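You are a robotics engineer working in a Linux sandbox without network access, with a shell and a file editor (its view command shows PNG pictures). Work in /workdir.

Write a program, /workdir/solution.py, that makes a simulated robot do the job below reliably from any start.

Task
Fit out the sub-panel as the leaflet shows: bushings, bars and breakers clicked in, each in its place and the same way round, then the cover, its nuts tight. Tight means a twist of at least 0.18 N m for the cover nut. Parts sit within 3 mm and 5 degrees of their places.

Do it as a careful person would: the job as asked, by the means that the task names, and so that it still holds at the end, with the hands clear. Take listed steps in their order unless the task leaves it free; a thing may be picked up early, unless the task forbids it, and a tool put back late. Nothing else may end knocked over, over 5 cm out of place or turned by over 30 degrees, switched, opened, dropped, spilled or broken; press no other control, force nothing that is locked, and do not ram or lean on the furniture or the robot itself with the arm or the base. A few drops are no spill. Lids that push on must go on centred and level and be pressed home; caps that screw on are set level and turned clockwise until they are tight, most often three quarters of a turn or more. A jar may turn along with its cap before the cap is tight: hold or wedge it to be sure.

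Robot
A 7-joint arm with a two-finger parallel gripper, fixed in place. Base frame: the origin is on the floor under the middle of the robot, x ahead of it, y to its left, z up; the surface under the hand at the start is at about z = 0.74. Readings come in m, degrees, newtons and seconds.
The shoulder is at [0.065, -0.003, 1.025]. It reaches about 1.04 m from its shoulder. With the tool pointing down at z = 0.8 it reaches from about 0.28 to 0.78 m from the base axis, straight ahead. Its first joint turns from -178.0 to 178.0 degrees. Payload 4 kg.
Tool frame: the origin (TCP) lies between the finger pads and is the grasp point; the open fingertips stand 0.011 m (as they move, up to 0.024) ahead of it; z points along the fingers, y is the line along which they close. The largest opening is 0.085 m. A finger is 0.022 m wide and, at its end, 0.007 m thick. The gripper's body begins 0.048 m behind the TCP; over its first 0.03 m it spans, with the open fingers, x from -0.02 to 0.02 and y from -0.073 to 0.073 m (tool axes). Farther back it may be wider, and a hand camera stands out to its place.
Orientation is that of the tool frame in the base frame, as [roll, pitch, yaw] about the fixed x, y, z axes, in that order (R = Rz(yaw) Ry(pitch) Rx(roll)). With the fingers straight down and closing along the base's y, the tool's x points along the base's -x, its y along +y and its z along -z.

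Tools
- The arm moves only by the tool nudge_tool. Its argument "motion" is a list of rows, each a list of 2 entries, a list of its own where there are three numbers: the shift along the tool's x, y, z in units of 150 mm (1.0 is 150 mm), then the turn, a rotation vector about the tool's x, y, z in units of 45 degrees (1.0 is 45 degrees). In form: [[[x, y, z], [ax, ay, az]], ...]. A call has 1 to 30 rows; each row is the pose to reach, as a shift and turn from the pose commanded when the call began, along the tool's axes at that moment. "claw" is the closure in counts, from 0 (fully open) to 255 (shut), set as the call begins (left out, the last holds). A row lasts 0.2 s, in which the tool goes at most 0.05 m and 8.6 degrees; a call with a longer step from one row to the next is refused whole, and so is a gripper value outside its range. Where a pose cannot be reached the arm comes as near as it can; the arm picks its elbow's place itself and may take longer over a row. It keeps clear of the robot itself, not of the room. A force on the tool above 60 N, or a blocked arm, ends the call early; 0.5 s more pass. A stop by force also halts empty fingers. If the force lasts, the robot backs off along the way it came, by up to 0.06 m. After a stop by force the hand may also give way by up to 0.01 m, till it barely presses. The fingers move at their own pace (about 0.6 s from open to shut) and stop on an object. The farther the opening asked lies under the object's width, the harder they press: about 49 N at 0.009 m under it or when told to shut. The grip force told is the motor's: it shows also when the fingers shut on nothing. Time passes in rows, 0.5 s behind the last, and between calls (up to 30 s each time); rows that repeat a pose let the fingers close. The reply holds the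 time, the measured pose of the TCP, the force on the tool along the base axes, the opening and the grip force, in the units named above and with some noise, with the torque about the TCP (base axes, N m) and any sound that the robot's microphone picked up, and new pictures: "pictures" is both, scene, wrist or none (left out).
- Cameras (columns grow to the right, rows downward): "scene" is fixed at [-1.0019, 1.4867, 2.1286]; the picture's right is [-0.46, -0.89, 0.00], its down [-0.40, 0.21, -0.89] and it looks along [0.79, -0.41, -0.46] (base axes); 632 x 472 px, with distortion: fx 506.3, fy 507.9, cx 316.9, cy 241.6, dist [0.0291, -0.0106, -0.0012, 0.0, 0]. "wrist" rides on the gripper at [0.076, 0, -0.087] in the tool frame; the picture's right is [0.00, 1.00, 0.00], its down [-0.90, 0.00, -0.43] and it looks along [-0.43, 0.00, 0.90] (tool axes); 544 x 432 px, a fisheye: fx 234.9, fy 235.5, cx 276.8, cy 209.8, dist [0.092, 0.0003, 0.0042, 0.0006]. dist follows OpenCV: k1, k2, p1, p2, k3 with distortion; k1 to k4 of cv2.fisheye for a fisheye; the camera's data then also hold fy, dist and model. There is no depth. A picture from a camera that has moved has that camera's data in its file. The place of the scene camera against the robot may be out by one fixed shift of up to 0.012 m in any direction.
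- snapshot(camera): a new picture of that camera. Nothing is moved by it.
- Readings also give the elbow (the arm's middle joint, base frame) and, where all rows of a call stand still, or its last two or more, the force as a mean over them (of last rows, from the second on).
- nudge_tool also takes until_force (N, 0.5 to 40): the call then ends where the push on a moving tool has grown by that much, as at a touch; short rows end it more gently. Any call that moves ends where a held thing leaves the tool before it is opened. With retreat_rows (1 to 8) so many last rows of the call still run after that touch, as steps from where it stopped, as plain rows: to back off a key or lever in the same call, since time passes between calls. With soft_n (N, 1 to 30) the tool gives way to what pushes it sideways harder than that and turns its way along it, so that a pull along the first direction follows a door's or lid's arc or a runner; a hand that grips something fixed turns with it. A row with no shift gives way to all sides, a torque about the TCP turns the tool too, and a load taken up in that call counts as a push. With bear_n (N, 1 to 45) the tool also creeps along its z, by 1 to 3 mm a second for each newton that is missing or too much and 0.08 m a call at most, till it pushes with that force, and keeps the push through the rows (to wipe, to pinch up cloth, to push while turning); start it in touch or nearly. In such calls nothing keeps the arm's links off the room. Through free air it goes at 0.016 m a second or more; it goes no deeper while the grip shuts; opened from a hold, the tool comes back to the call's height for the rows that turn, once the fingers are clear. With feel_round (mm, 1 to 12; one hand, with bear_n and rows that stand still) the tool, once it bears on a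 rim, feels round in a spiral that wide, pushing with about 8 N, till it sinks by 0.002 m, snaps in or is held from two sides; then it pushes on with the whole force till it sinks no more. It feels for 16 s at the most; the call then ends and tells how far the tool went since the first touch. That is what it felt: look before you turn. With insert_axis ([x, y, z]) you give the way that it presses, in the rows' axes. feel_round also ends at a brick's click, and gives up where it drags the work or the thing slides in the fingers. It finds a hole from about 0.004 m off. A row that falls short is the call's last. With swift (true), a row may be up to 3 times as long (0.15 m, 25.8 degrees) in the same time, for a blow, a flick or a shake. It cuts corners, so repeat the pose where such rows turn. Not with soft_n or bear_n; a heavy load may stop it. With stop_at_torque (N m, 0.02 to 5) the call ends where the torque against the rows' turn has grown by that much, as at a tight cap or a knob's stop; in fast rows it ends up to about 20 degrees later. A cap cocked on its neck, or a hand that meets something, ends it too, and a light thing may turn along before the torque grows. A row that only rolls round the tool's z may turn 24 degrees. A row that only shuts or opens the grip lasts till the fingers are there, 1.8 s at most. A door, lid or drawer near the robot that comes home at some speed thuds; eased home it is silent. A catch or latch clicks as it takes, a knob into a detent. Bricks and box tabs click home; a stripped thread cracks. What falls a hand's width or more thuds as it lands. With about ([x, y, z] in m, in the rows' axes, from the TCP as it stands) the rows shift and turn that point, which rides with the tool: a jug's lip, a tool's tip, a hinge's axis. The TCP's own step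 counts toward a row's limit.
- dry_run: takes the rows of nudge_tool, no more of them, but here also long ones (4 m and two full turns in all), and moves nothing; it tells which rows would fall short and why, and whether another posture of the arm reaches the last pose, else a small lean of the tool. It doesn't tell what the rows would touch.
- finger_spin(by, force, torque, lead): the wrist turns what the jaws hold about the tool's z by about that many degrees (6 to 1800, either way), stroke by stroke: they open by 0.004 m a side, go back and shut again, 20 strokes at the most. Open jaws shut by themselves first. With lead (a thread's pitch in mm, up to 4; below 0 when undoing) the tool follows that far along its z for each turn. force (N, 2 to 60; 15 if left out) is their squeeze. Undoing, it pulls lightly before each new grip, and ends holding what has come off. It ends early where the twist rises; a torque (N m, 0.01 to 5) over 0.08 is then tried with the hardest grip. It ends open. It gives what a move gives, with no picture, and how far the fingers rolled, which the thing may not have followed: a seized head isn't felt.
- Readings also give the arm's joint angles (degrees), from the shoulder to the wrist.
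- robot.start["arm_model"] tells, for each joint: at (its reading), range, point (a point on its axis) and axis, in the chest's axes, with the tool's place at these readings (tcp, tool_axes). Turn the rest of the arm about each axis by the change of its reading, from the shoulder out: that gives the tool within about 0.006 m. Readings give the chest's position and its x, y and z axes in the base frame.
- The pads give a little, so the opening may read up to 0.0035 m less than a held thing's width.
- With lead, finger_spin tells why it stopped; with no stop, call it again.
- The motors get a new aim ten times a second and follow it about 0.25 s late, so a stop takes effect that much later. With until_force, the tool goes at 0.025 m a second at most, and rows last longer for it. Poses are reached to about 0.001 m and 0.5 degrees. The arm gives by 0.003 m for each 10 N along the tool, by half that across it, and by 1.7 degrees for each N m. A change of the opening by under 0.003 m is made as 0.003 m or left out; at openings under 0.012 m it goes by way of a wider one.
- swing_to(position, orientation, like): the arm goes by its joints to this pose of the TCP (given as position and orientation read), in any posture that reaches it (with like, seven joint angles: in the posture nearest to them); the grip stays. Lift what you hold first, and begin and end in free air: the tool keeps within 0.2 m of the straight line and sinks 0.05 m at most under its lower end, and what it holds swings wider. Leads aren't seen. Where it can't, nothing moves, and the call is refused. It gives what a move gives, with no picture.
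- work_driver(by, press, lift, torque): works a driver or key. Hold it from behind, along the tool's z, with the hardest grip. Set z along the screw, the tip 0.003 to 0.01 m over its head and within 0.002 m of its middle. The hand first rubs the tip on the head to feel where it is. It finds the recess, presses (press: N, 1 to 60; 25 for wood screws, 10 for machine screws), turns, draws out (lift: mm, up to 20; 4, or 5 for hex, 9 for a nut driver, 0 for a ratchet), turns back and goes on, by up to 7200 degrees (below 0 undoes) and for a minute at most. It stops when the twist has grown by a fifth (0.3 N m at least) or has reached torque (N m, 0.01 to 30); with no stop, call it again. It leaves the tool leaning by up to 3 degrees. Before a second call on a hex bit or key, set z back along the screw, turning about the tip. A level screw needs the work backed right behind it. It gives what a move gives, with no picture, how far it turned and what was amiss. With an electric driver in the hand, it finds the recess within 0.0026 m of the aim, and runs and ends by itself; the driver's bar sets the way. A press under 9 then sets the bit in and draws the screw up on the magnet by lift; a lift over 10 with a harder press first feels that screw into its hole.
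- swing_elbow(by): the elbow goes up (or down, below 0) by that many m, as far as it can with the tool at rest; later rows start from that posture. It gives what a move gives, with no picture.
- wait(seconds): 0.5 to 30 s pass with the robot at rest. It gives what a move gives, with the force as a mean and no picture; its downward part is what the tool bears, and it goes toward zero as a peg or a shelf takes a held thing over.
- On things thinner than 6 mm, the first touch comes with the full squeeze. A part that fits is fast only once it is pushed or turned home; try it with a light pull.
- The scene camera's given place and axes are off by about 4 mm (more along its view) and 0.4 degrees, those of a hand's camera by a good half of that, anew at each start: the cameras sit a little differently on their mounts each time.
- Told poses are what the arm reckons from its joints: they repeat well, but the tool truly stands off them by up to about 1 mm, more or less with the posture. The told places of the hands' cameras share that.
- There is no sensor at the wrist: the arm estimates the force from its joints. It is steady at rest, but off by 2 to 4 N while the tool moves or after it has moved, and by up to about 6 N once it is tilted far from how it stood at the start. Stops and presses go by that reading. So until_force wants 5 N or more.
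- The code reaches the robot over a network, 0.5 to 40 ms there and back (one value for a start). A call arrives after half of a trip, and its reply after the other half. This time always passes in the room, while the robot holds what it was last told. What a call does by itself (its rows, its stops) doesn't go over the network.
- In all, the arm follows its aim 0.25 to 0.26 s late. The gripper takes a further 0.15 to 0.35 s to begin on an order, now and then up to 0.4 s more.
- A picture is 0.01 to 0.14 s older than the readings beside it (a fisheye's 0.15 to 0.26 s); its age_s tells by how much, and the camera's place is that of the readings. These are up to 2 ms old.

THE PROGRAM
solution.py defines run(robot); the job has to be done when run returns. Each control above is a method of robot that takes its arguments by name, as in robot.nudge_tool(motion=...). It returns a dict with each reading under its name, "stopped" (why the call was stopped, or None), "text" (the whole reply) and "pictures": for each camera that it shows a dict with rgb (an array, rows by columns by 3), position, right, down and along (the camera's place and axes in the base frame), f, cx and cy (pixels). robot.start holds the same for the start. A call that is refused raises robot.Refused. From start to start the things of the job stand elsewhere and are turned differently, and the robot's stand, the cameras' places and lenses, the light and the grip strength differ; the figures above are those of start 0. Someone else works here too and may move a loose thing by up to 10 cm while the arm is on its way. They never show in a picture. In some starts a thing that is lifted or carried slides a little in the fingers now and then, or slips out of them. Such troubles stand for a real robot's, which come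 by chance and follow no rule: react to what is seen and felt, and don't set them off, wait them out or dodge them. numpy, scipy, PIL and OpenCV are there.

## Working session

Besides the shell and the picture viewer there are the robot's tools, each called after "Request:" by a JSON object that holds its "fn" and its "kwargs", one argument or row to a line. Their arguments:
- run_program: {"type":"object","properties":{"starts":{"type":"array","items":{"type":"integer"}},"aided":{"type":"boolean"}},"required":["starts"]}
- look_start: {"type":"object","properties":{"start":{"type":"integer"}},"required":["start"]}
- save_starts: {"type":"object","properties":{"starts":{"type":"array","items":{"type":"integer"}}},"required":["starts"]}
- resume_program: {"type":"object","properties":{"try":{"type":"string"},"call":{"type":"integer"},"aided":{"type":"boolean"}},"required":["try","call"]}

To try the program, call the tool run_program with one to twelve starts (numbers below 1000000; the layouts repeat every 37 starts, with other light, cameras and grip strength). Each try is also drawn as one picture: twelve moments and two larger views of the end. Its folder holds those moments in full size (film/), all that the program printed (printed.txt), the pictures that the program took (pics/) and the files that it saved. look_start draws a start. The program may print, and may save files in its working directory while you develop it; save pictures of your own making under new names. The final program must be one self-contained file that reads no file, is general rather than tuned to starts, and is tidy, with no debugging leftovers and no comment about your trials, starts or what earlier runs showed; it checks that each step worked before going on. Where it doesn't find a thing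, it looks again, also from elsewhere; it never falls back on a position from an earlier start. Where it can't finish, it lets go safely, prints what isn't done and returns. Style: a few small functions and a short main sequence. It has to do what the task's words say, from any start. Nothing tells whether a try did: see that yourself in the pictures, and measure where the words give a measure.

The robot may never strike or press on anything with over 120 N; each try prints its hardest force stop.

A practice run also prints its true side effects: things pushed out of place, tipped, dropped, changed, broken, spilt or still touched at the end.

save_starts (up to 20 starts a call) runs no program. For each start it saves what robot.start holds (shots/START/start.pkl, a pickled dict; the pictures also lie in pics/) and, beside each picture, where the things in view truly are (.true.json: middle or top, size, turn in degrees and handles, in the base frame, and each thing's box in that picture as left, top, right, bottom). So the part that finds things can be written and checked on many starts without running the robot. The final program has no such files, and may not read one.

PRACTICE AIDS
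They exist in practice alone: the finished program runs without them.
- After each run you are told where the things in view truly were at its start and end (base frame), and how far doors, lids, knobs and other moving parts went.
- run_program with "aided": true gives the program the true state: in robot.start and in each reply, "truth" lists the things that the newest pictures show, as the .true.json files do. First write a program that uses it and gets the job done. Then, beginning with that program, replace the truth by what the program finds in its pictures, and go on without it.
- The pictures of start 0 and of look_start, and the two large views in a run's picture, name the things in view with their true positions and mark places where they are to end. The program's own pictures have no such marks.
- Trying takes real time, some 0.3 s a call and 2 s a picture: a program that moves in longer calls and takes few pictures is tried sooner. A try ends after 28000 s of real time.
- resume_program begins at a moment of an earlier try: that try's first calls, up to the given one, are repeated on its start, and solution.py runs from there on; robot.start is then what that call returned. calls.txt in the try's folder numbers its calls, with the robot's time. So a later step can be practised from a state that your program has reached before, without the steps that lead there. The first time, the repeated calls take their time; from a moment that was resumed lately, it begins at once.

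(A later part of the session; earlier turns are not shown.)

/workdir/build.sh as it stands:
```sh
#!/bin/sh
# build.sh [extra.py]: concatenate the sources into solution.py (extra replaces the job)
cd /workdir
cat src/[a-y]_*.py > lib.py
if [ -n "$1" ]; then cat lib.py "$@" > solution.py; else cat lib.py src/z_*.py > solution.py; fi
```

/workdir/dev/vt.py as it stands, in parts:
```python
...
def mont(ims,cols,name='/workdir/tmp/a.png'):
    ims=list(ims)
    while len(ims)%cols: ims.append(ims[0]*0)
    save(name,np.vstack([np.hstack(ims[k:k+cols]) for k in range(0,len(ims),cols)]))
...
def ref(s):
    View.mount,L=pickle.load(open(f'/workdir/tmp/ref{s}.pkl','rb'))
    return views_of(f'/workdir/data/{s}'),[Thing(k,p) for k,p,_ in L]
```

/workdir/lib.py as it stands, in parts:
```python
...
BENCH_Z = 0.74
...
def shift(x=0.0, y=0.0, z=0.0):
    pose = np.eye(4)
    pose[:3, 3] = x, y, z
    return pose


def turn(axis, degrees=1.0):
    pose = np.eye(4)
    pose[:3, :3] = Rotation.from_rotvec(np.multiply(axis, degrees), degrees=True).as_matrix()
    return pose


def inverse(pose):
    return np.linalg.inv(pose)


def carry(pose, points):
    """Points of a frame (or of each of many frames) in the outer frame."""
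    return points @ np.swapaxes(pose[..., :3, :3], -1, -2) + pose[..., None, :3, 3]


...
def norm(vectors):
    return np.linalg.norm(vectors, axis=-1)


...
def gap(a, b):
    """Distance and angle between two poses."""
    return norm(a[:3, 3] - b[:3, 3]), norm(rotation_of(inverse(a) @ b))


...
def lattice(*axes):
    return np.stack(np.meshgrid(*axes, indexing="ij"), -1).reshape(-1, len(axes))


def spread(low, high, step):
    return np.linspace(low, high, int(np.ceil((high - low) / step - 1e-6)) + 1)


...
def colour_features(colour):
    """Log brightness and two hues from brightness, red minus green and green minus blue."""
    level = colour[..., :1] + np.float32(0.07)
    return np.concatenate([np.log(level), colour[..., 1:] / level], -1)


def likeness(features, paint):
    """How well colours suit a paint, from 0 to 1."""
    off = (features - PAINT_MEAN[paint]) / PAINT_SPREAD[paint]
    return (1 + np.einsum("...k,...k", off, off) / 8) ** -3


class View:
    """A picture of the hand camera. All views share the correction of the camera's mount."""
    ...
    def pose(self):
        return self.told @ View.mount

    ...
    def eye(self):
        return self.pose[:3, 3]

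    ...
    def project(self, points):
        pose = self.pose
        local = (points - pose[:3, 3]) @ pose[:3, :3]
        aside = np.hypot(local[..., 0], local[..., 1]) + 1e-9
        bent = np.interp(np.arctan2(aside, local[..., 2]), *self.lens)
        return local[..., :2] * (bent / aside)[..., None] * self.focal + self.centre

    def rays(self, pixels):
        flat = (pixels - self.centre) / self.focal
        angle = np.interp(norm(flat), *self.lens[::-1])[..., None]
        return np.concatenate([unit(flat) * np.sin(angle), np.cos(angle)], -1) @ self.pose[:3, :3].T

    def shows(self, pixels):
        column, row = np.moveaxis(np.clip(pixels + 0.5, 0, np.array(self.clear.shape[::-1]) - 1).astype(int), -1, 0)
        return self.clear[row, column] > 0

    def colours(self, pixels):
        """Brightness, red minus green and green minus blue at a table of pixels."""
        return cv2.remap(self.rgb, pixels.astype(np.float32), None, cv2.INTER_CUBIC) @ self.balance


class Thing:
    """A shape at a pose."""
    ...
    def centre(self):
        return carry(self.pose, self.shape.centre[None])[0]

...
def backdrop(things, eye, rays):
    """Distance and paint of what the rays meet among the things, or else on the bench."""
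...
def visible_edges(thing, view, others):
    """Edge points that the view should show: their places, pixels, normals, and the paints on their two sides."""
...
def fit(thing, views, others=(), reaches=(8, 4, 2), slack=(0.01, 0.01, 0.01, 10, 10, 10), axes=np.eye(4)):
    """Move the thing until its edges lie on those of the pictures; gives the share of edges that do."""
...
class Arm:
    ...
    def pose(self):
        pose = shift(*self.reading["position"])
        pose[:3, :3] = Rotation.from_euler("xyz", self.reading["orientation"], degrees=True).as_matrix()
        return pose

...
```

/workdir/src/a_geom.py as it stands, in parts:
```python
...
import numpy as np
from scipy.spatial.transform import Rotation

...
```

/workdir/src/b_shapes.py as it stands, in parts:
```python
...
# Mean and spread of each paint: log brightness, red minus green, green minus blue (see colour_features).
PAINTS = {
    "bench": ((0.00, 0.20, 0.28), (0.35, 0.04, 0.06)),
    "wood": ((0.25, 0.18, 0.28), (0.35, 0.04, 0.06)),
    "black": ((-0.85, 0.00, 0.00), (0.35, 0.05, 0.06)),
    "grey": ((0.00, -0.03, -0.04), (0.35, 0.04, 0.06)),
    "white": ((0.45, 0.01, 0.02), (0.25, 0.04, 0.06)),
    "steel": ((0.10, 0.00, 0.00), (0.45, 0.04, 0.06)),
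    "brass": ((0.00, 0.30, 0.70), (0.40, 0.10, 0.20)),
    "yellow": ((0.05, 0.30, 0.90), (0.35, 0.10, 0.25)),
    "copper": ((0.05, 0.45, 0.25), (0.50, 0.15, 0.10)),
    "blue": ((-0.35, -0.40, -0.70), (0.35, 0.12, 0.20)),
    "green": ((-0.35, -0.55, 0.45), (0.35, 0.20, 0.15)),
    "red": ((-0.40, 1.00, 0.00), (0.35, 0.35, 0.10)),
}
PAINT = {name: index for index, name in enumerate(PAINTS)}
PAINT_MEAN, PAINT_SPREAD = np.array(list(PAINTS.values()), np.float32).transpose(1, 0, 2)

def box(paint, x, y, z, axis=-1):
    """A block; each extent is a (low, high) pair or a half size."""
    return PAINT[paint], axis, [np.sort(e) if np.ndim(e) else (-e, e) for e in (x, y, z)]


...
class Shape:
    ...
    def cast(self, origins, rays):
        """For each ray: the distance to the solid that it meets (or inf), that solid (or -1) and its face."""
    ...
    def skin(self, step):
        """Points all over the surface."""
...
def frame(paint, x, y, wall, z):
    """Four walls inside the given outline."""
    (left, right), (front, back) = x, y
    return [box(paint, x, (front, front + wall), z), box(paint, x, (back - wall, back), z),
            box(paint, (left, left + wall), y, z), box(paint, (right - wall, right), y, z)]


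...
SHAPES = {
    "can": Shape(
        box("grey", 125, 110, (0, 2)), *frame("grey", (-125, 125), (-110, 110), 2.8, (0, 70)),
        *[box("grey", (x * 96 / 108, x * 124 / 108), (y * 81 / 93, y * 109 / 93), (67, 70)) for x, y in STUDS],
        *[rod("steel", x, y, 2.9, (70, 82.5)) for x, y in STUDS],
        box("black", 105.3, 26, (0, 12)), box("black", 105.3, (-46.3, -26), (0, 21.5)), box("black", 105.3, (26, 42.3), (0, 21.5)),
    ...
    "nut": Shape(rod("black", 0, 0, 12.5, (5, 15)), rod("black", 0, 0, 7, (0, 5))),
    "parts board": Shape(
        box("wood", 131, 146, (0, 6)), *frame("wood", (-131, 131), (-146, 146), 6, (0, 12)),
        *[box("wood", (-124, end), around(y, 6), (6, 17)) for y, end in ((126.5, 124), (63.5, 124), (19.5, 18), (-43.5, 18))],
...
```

View /workdir/tmp/a.png

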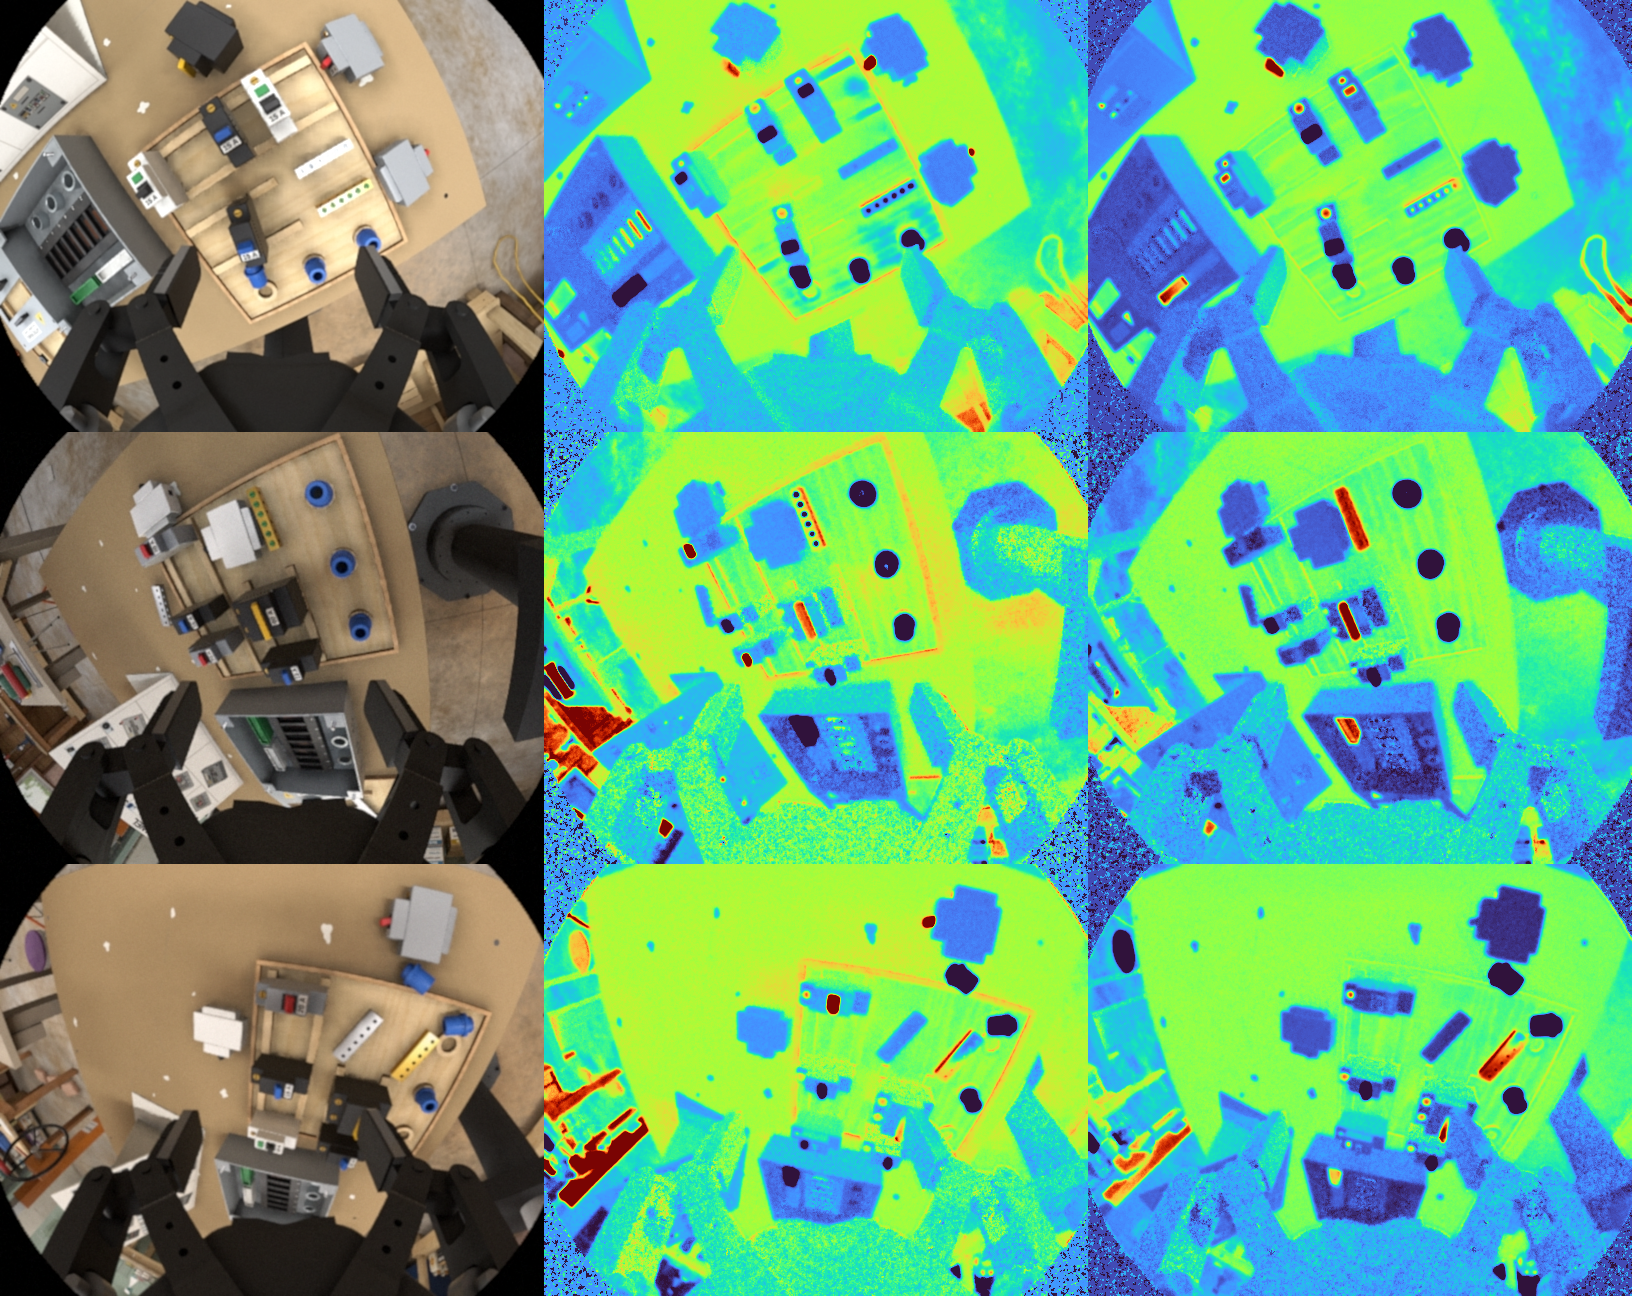

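```bash
cd /workdir && python3 - <<'E'
import re
s=open('src/b_shapes.py').read()
a=s.index('PAINTS = {');b=s.index('PAINT = {')
s=s[:a]+'''PAINTS = {
    "bench": ((0.00, 0.16, 0.25), (0.40, 0.035, 0.04)),
    "rim": ((0.00, 0.24, 0.26), (0.40, 0.035, 0.04)),
    "black": ((-0.90, 0.04, 0.04), (0.30, 0.06, 0.07)),
    "grey": ((0.05, -0.01, 0.00), (0.30, 0.04, 0.05)),
    "shaded": ((-0.45, -0.02, 0.00), (0.45, 0.04, 0.05)),
    "white": ((0.35, 0.02, 0.04), (0.35, 0.04, 0.05)),
    "steel": ((0.25, 0.01, 0.02), (0.40, 0.04, 0.06)),
    "brass": ((0.05, 0.21, 0.50), (0.40, 0.11, 0.10)),
    "copper": ((-0.10, 0.45, 0.26), (0.50, 0.15, 0.07)),
    "yellow": ((0.00, 0.27, 0.73), (0.40, 0.08, 0.15)),
    "blue": ((-0.30, -0.29, -0.57), (0.35, 0.09, 0.15)),
    "green": ((-0.35, -0.52, 0.48), (0.35, 0.17, 0.10)),
    "red": ((-0.30, 1.00, 0.01), (0.40, 0.28, 0.07)),
}
'''+s[b:]
s=s.replace('''box("grey", 125, 110, (0, 2)), *frame("grey", (-125, 125), (-110, 110), 2.8, (0, 70)),''','''box("shaded", 125, 110, (0, 2)), *frame("shaded", (-125, 125), (-110, 110), 2.8, (0, 70)),''')
s=s.replace('*frame("wood"','*frame("rim"').replace('"wood"','"bench"')
open('src/b_shapes.py','w').write(s)
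E
cat > src/d_search.py <<'E'

# ---------------------------------------------------------------- finding things by their colours

def resting(kind, rotation):
    """The pose in which a shape so turned rests on the origin, with its middle above it."""
    shape = SHAPES[kind]
    x, y, _ = carry(rotation, shape.centre[None])[0]
    return shift(-x, -y, -carry(rotation, shape.skin(0.01))[:, 2].min()) @ rotation


def ways_to_rest(kind):
    lying = {"breaker": [turn(Y, 90), turn(Y, -90)], "bar": [turn(X, 90)], "bushing": [turn(Y, 97)]}
    upright = turn(X, 60) if kind == "leaflet" else np.eye(4)
    return [resting(kind, rotation) for rotation in [upright] + lying.get(kind.split()[-1], [])]


def from_above(thing, step):
    """Points of the thing's upper surface, and their paints."""
    corners = carry(thing.pose, thing.shape.corners)
    points = lattice(*[np.arange(a + step / 2, b, step) for a, b in zip(corners.min(0)[:2], corners.max(0))], [2.0])
    back = inverse(thing.pose)
    depth, solid, _ = thing.shape.cast(carry(back, points), np.tile(-back[:3, 2], (len(points), 1)))
    return points[solid >= 0] - depth[solid >= 0, None] * Z, thing.shape.paint[solid[solid >= 0]]


class Survey:
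    """What some views show around a spot that the known things do not explain."""

    def __init__(self, views, things, middle, reach, cell):
        self.views, self.cell, self.known = views, cell, []
        steps = np.arange(-reach, reach, cell)
        self.floor = lattice(middle[0] + steps, middle[1] + steps, [BENCH_Z]).reshape(len(steps), -1, 3)
        for view in views:
            height, width = view.clear.shape
            pixels = lattice(np.arange(0.5, height, 2), np.arange(0.5, width, 2))[:, ::-1]
            features = colour_features(cv2.pyrDown(view.rgb) @ view.balance)
            depth, paint = (a.reshape(features.shape[:2]) for a in backdrop(things, view.eye, view.rays(pixels)))
            depth = np.minimum(depth, 9) * view.clear[::2, ::2]
            self.known.append((features, depth.astype(np.float32), likeness(features, paint)))
        self.sights = functools.cache(self.sights)
        self.layer = functools.cache(self.layer)

    def sights(self, level):
        """For each view: where it shows the cells at that height, and whether it does."""
        points, sights = self.floor + level * self.cell * Z, []
        for view, (_, depth, _) in zip(self.views, self.known):
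            pixels = (view.project(points) / 2).astype(np.float32)
            sights.append((pixels, cv2.remap(depth, pixels, None, cv2.INTER_NEAREST) > norm(points - view.eye) - 0.008))
        return sights

    def layer(self, paint, level):
        """How much the views speak for that paint in each cell at that height."""
        total, count = 0, 0.5
        for (features, _, explained), (pixels, seen) in zip(self.known, self.sights(level)):
            total = total + seen * cv2.remap(likeness(features, paint) - explained, pixels, None, cv2.INTER_LINEAR)
            count = count + seen
        return (total / count).astype(np.float32)

    def guesses(self, kind, rest, count):
        """The likeliest places of a shape that rests so."""
        points, paints = from_above(Thing(kind, rest), self.cell / 3)
        groups, group = np.unique(np.c_[paints, np.round(points[:, 2] / self.cell)], axis=0, return_inverse=True)
        half = int(norm(points[:, :2]).max() / self.cell) + 1
        yaws = spread(0, 360, np.degrees(1.5 / half))[1:]
        scores = np.zeros((len(yaws), *self.floor.shape[:2]), np.float32)
        for score, yaw in zip(scores, yaws):
            kernels = np.zeros((len(groups), 2 * half + 1, 2 * half + 1), np.float32)
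            np.add.at(kernels, (group, *np.round(carry(turn(Z, yaw), points)[:, :2].T / self.cell + half).astype(int)), 1)
            for (paint, level), kernel in zip(groups.astype(int), kernels):
                score += cv2.filter2D(self.layer(paint, level), -1, kernel / len(points), borderType=cv2.BORDER_CONSTANT)
        best, found = scores.max(0), []
        for _ in range(count):
            cell = np.unravel_index(best.argmax(), best.shape)
            if best[cell] > 0.004:
                found.append(Thing(kind, shift(*self.floor[cell]) @ turn(Z, yaws[scores[:, *cell].argmax()]) @ rest))
                found[-1].score = best[cell]
            best[norm(self.floor - self.floor[cell]) < 0.4 * half * self.cell] = 0
        return found
E
./build.sh dev/exlib.py
cat > dev/s1.py <<'E'
from vt import *
ims=[]
for s in map(int,sys.argv[1:]):
    V,T=ref(s);m=View.mount;View.mount=np.eye(4);W=V[1:5];t0=time.time()
    K=[];out=[]
    for kinds,cell in ((['can'],.01),(['cover'],.01),(['leaflet'],.015),(['parts board','cover board'],.006)):
        S=Survey(W,K,np.array([.4,.35]),.75,cell)
        for k in kinds:
            G=S.guesses(k,ways_to_rest(k)[0],3)
            for g in G[:2]: g.share=fit(g,W,K)
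            tr=[t for t in T if t.kind==k]
            out.append('%s %s %s %.0fs'%(k,' '.join('%.3f'%g.score+('/%.2f'%g.share if hasattr(g,'share') else '') for g in G),'(%.1f %.1f)'%(gap(G[0].pose,tr[0].pose)[0]*1000,gap(G[0].pose,tr[0].pose)[1]) if tr else '',time.time()-t0))
            K.append(G[0])
    print(s,' | '.join(out),flush=True)
    for v in W[:3]:
        im=v.rgb.copy()
        for t in K:
            for q in visible_edges(t,v,[o for o in K if o is not t])[1]: cv2.circle(im,(int(q[0]*16),int(q[1]*16)),10,(255,0,255),-1,cv2.LINE_AA,4)
        ims.append(im[:330])
mont(ims,3)
E
python3 dev/s1.py 0 2 11 22
```

```text
Traceback (most recent call last):
  File "/workdir/dev/s1.py", line 13, in <module>
    K.append(G[0])
             ~^^^
IndexError: list index out of range
```

View /workdir/tmp/a.png

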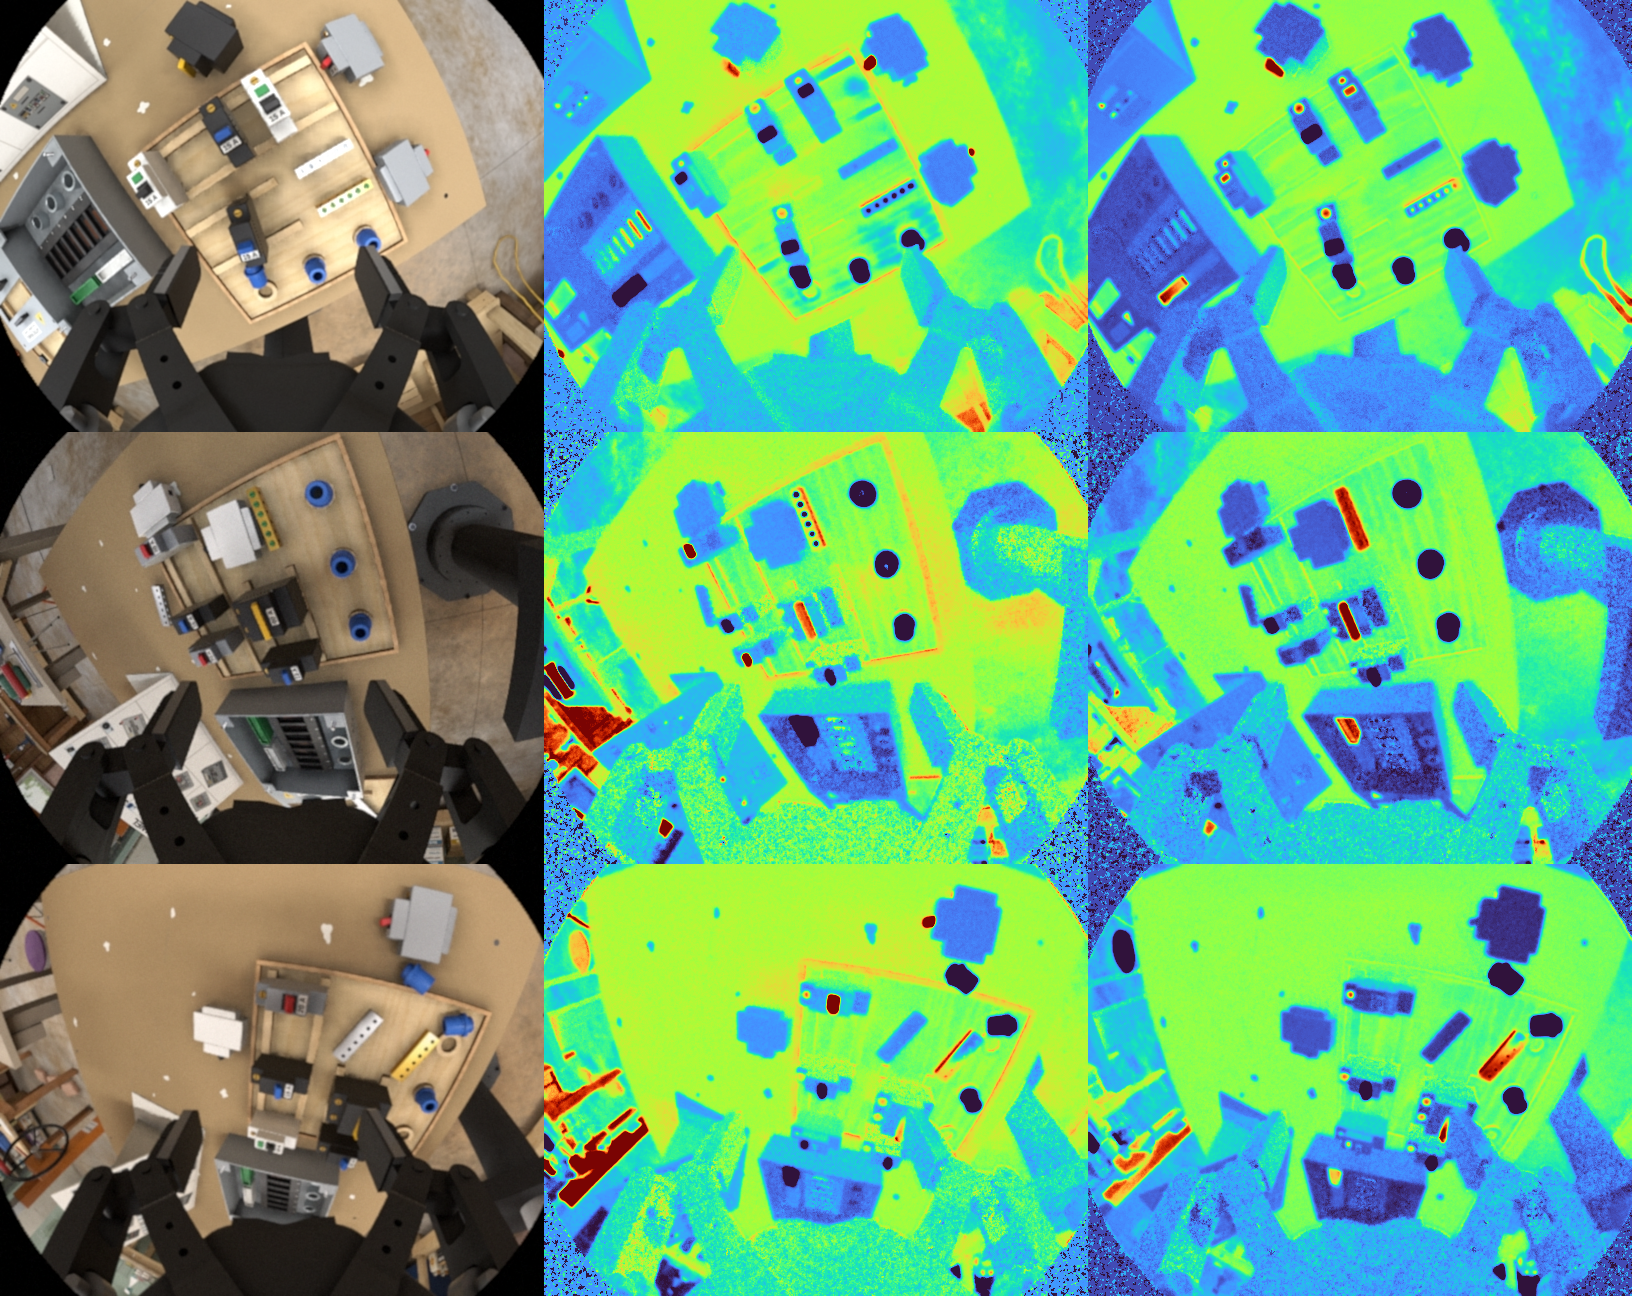

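```bash
cd /workdir && sed -i 's/if best\[cell\] > 0.004:/if best[cell] > -1:/' src/d_search.py && ./build.sh dev/exlib.py && python3 dev/s1.py 0 2 11 22
```

```text
0 can 0.430/0.48 0.270/0.20 0.230 (2.0 0.3) 2s | cover 0.507/0.67 0.196/0.24 0.191 (1.2 0.2) 2s | leaflet 0.393/0.49 0.275/0.51 0.268  3s | parts board 0.002/0.14 0.001/0.10 0.001  5s | cover board 0.002/0.19 0.001/0.08 0.001  6s
2 can 0.389/0.58 0.246/0.15 0.208 (5.4 0.1) 2s | cover 0.524/0.68 0.425/0.21 0.386 (4.9 0.4) 2s | leaflet 0.504/0.18 0.454/0.15 0.387  3s | parts board 0.002/0.06 0.002/0.10 0.002  4s | cover board 0.002/0.06 0.002/0.16 0.002  6s
11 can 0.458/0.43 0.255/0.15 0.222 (3.0 0.4) 2s | cover 0.514/0.45 0.378/0.13 0.376 (2.7 1.0) 2s | leaflet 0.592/0.11 0.511/0.11 0.492  3s | parts board 0.002/0.10 0.001/0.09 0.000  4s | cover board 0.002/0.09 0.001/0.11 0.000  5s
22 can 0.307/0.48 0.212/0.21 0.201 (5.1 0.4) 1s | cover 0.431/0.59 0.427/0.11 0.409 (4.5 0.2) 2s | leaflet 0.604/0.15 0.574/0.14 0.546  3s | parts board 0.002/0.04 0.001/0.13 0.001  4s | cover board 0.002/0.02 0.001/0.14 0.001  5s
```

```bash
cd /workdir && cat > dev/v3.py <<'E'
from vt import *
ims=[]
for s in map(int,sys.argv[1:]):
    V,T=ref(s);W=V[1:5]
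    g=lattice(np.arange(-.2,1.,.002),np.arange(-.45,1.,.002),[.752]).reshape(600,-1,3)
    tot=0;n=0
    for v in W:
        px=v.project(g);ok=v.shows(px)*1/norm(g-v.eye)**4
        tot=tot+v.colours(px)*ok[...,None];n=n+ok
    c=(tot/(n[...,None]+1e-6)).astype(np.float32);F=colour_features(c)
    ims+=[cv2.applyColorMap(np.clip(F[...,0]*150+128,0,255).astype(np.uint8),cv2.COLORMAP_BONE)[...,::-1],cv2.applyColorMap(np.clip((F[...,1]-.1)*1500,0,255).astype(np.uint8),cv2.COLORMAP_TURBO)[...,::-1]]
mont(ims,2)
E
python3 dev/v3.py 2 11
```

```text
(no output)
```

View /workdir/tmp/a.png

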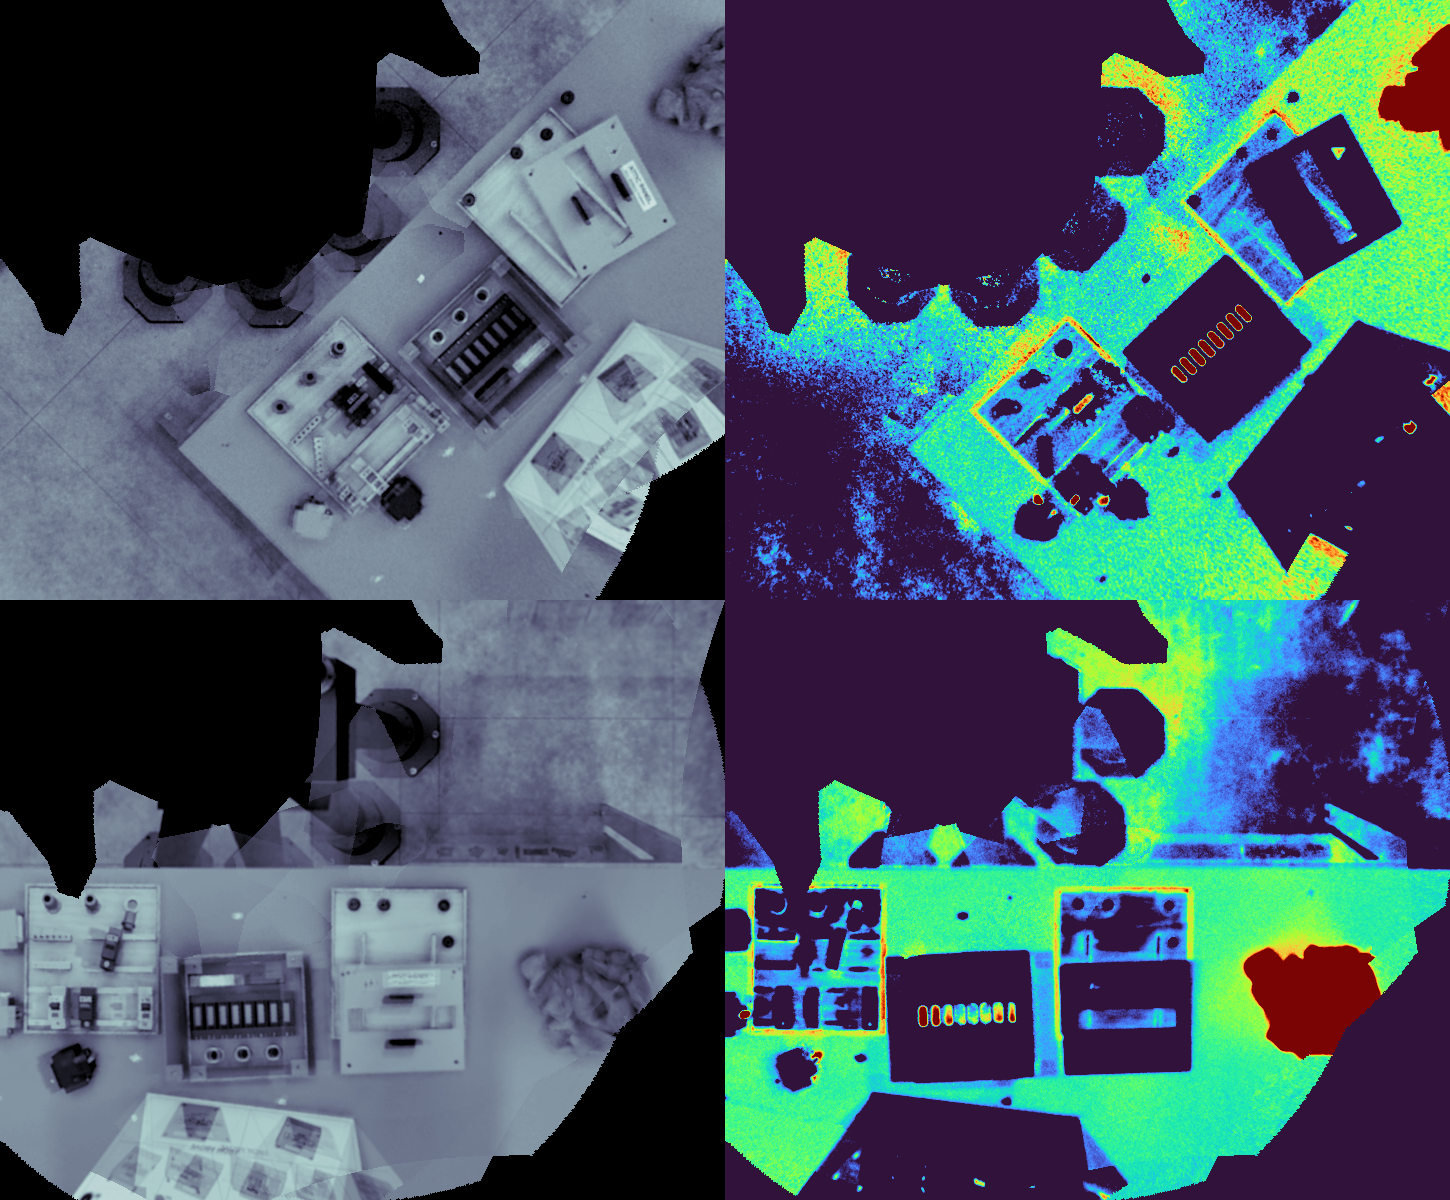

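```bash
cd /workdir && python3 - <<'E'
s=open('src/b_shapes.py').read()
s=s.replace('''    "bench": ((0.00, 0.16, 0.25), (0.40, 0.035, 0.04)),
''','''    "bench": ((-0.05, 0.17, 0.25), (0.30, 0.035, 0.04)),
    "wood": ((0.25, 0.14, 0.24), (0.30, 0.035, 0.04)),
''')
a=s.index('    "parts board"')
s=s[:a]+s[a:].replace('"bench"','"wood"')
open('src/b_shapes.py','w').write(s)
s=open('src/d_search.py').read()
s=s.replace('''            for (paint, level), kernel in zip(groups.astype(int), kernels):
                score += cv2.filter2D(self.layer(paint, level), -1, kernel / len(points), borderType=cv2.BORDER_CONSTANT)
''','''            inside = kernels.sum(0) > 0
            ring = cv2.dilate(np.float32(inside), np.ones((5, 5))) - inside
            for (paint, level), kernel in zip([*groups.astype(int), (np.bincount(paints).argmax(), 0)],
                                              [*kernels / len(points), -RING * ring / ring.sum()]):
                score += cv2.filter2D(self.layer(paint, level), -1, kernel, borderType=cv2.BORDER_CONSTANT)
''').replace("/ self.cell) + 1\n","/ self.cell) + 3\n").replace("def resting","RING=0.7\ndef resting")
open('src/d_search.py','w').write(s)
E
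./build.sh dev/exlib.py && python3 dev/s1.py 0 2 11 22
```

```text
0 can 0.460/0.11 0.440/0.48 0.395 (396.7 28.4) 2s | cover 0.400/0.15 0.317/0.14 0.282 (392.7 28.4) 2s | leaflet 0.412/0.50 0.351/0.78 0.347  4s | parts board 0.233/0.28 0.212/0.18 0.114  5s | cover board 0.223/0.26 0.213/0.32 0.159  7s
2 can 0.456/0.12 0.410/0.58 0.380 (368.9 76.4) 2s | cover 0.392/0.25 0.355/0.18 0.351 (549.6 67.3) 2s | leaflet 0.410/0.21 0.397/0.16 0.358  3s | parts board 0.233/0.33 0.150/0.23 0.097  5s | cover board 0.219/0.29 0.162/0.46 0.101  6s
11 can 0.433/0.43 0.422/0.07 0.306 (3.0 0.4) 2s | cover 0.763/0.44 0.357/0.16 0.349 (2.7 0.9) 2s | leaflet 0.582/0.18 0.543/0.13 0.510  3s | parts board 0.226/0.24 0.183/0.30 0.127  5s | cover board 0.236/0.39 0.183/0.31 0.138  6s
22 can 0.304/0.12 0.298/0.21 0.293 (359.3 3.9) 2s | cover 0.523/0.57 0.299/0.17 0.286 (4.4 0.2) 2s | leaflet 0.691/0.20 0.593/0.17 0.577  3s | parts board 0.214/0.21 0.172/0.24 0.125  5s | cover board 0.229/0.26 0.170/0.32 0.142  6s
```

```bash
cd /workdir && sed -i 's/RING=0.7/RING=0.4/' src/d_search.py && ./build.sh dev/exlib.py && cat > dev/s1.py <<'E'
from vt import *
ims=[]
for s in map(int,sys.argv[1:]):
    V,T=ref(s);m=View.mount;W=V[1:5];t0=time.time()
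    K=[];out=[]
    for kinds,cell in ((['can'],.01),(['cover'],.01),(['leaflet'],.015),(['cover board'],.01),(['parts board'],.01)):
        S=Survey(W,K,np.array([.4,.25]),.75,cell)
        for k in kinds:
            G=S.guesses(k,ways_to_rest(k)[0],4)
            if 'board' in k:
                G=[Thing(k,g.pose@turn(Z,a)) for g in G[:2] for a in (0,90,180,270)]
                for g in G: g.score=0
            for g in G: g.share=fit(g,W,K,slack=(.01,.01,1e-5,.01,.01,5) if k not in('cover','leaflet') else (.01,)*3+(5,)*3)
            tr=[t for t in T if t.kind==k];b=max(G,key=lambda g:g.share)
            out.append('%s %s %s'%(k,' '.join(('%.2f/'%g.score if g.score else '')+'%.2f'%g.share for g in G),'(%.1f %.1f)'%(gap(b.pose,tr[0].pose)[0]*1000,gap(b.pose,tr[0].pose)[1]) if tr else ''))
            K.append(b)
    print(s,' | '.join(out),flush=True)
    pickle.dump([(t.kind,t.pose) for t in K],open(f'tmp/fix{s}.pkl','wb'))
    for v in W[:3]:
        im=v.rgb.copy()
        for t in K[2:]:
            for q in visible_edges(t,v,[o for o in K if o is not t])[1]: cv2.circle(im,(int(q[0]*16),int(q[1]*16)),10,(255,0,255),-1,cv2.LINE_AA,4)
        ims.append(im[:300])
mont(ims,3)
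E
python3 dev/s1.py 0 2 11 22
```

```text
0 can 0.44/0.48 0.32/0.17 0.31/0.07 0.24/0.18 (0.8 0.0) | cover 0.66/0.65 0.25/0.21 0.24/0.27 0.22/0.21 (1.8 0.4) | leaflet 0.43/0.49 0.33/0.27 0.32/0.37 0.27/0.80  | cover board 0.38 0.21 0.41 0.21 0.29 0.25 0.28 0.24  | parts board 0.30 0.15 0.22 0.17 0.23 0.25 0.22 0.21 
2 can 0.41/0.58 0.30/0.09 0.29/0.15 0.25/0.17 (0.2 0.0) | cover 0.66/0.67 0.38/0.25 0.37/0.21 0.35/0.20 (0.4 0.1) | leaflet 0.54/0.18 0.51/0.16 0.40/0.15 0.36/0.12  | cover board 0.36 0.31 0.34 0.30 0.47 0.20 0.51 0.20  | parts board 0.33 0.24 0.27 0.21 0.18 0.12 0.15 0.11 
11 can 0.43/0.46 0.30/0.06 0.25/0.09 0.21/0.07 (0.6 0.1) | cover 0.68/0.62 0.33/0.18 0.32/0.22 0.31/0.16 (1.7 0.2) | leaflet 0.59/0.19 0.52/0.13 0.49/0.15 0.38/0.16  | cover board 0.31 0.22 0.30 0.20 0.45 0.24 0.42 0.24  | parts board 0.30 0.11 0.19 0.17 0.17 0.13 0.18 0.12 
22 can 0.27/0.50 0.24/0.11 0.23/0.08 0.21/0.11 (0.5 0.0) | cover 0.52/0.62 0.36/0.21 0.34/0.17 0.33/0.17 (0.6 0.1) | leaflet 0.61/0.16 0.54/0.15 0.51/0.14 0.45/0.09  | cover board 0.40 0.36 0.44 0.35 0.23 0.26 0.25 0.25  | parts board 0.25 0.21 0.28 0.21 0.19 0.15 0.16 0.16 
```

View /workdir/tmp/a.png

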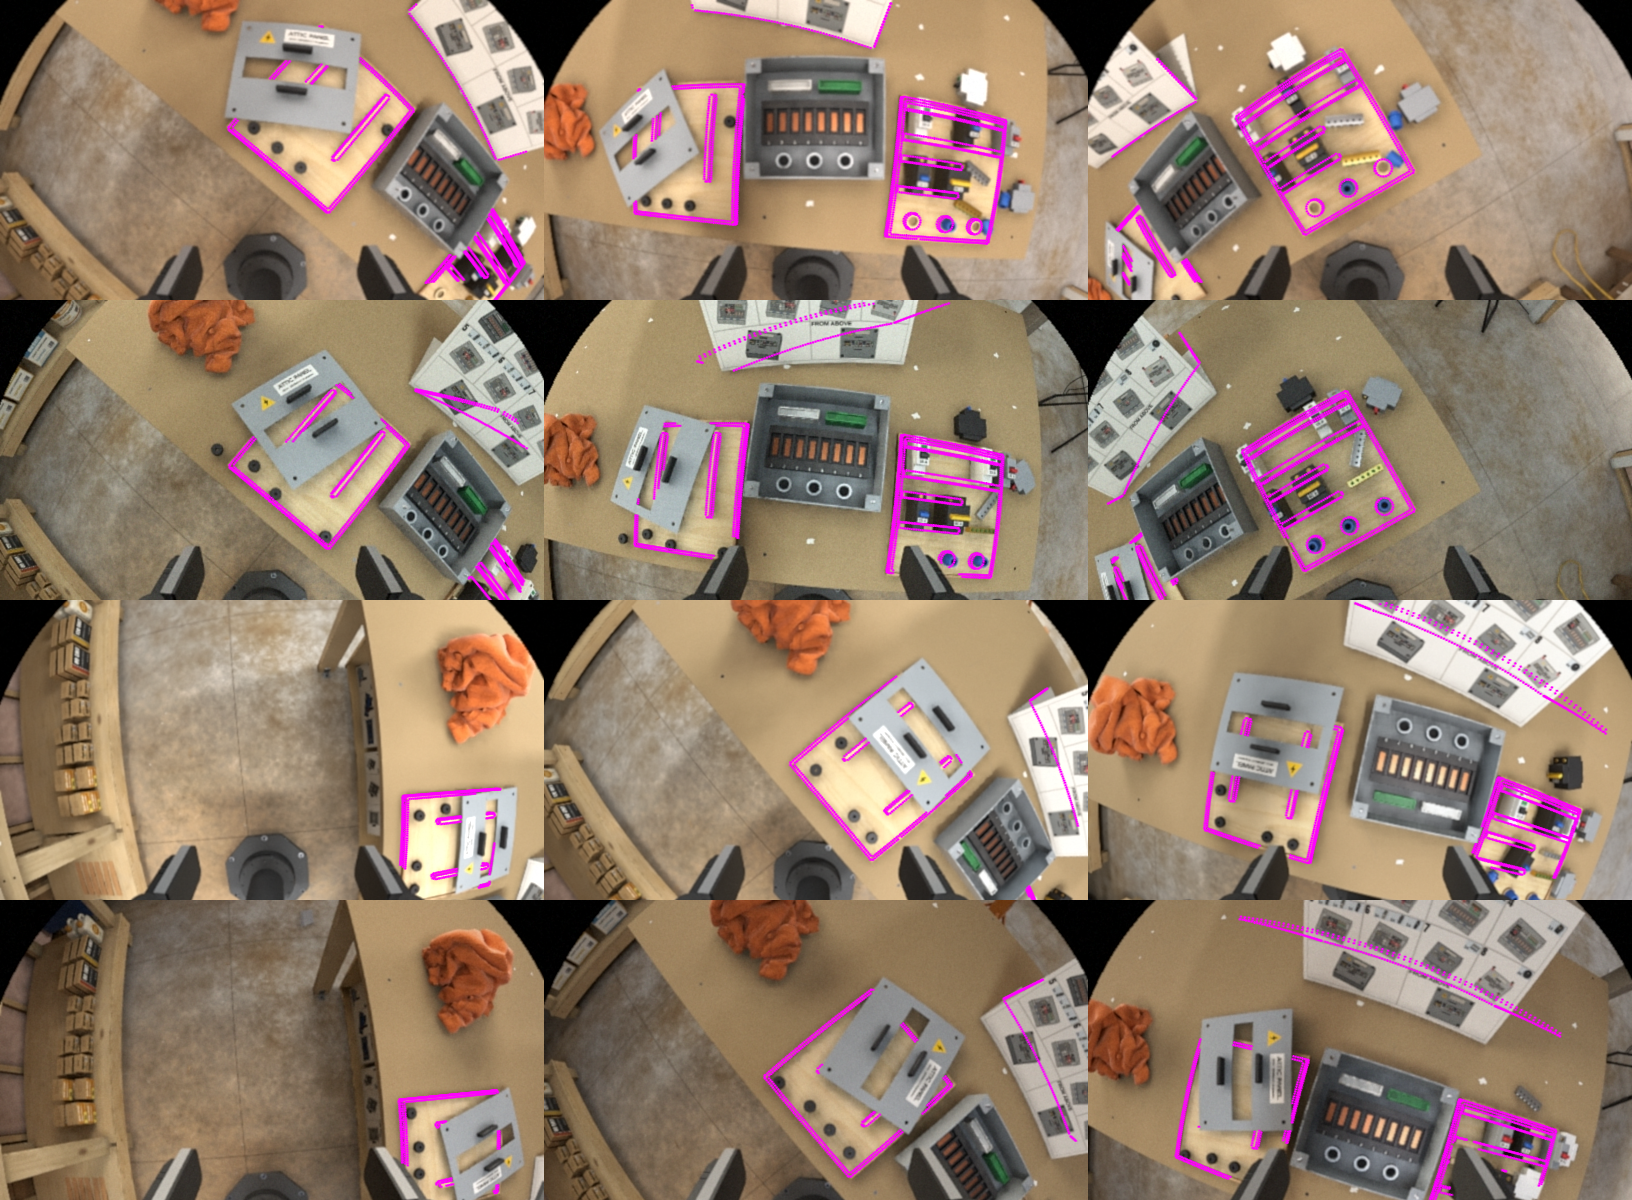

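```bash
cd /workdir && python3 - <<'E'
s=open('src/d_search.py').read()
a=s.index("            inside = kernels");b=s.index("        best, found")
s=s[:a]+'''            rings = ndimage.maximum_filter(kernels > 0, (1, 5, 5)) & ~kernels.any(0)
            for (paint, level), kernel in zip(groups.astype(int), kernels / len(points) - RING * rings / rings.sum()):
                score += cv2.filter2D(self.layer(paint, level), -1, kernel, borderType=cv2.BORDER_CONSTANT)
'''+s[b:]
open('src/d_search.py','w').write(s)
s=open('src/a_geom.py').read()
s=s.replace("from scipy.spatial","from scipy import ndimage\nfrom scipy.spatial")
open('src/a_geom.py','w').write(s)
E
./build.sh dev/exlib.py; export OMP_NUM_THREADS=1 OPENBLAS_NUM_THREADS=1; python3 dev/s1.py 0 2 11 22 | cut -d'|' -f1-3
```

```text
0 can 0.53/0.48 0.35/0.20 0.28/0.17 0.24/0.07 (0.8 0.0) | cover 0.66/0.65 0.26/0.21 0.25/0.27 0.23/0.21 (1.8 0.4) | leaflet 0.40/0.50 0.31/0.27 0.24/0.37 0.21/0.80  
2 can 0.51/0.58 0.31/0.25 0.29/0.10 0.28/0.25 (0.2 0.0) | cover 0.65/0.67 0.39/0.26 0.39/0.21 0.36/0.24 (0.4 0.1) | leaflet 0.46/0.18 0.39/0.14 0.34/0.79 0.32/0.16  
11 can 0.53/0.46 0.32/0.06 0.28/0.18 0.24/0.17 (0.6 0.1) | cover 0.67/0.62 0.33/0.18 0.33/0.16 0.32/0.23 (1.7 0.2) | leaflet 0.55/0.10 0.42/0.16 0.37/0.14 0.34/0.28  
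22 can 0.38/0.50 0.26/0.08 0.25/0.22 0.19/0.10 (0.5 0.0) | cover 0.52/0.62 0.37/0.21 0.35/0.17 0.34/0.19 (0.6 0.1) | leaflet 0.55/0.78 0.45/0.15 0.41/0.19 0.38/0.15  
```

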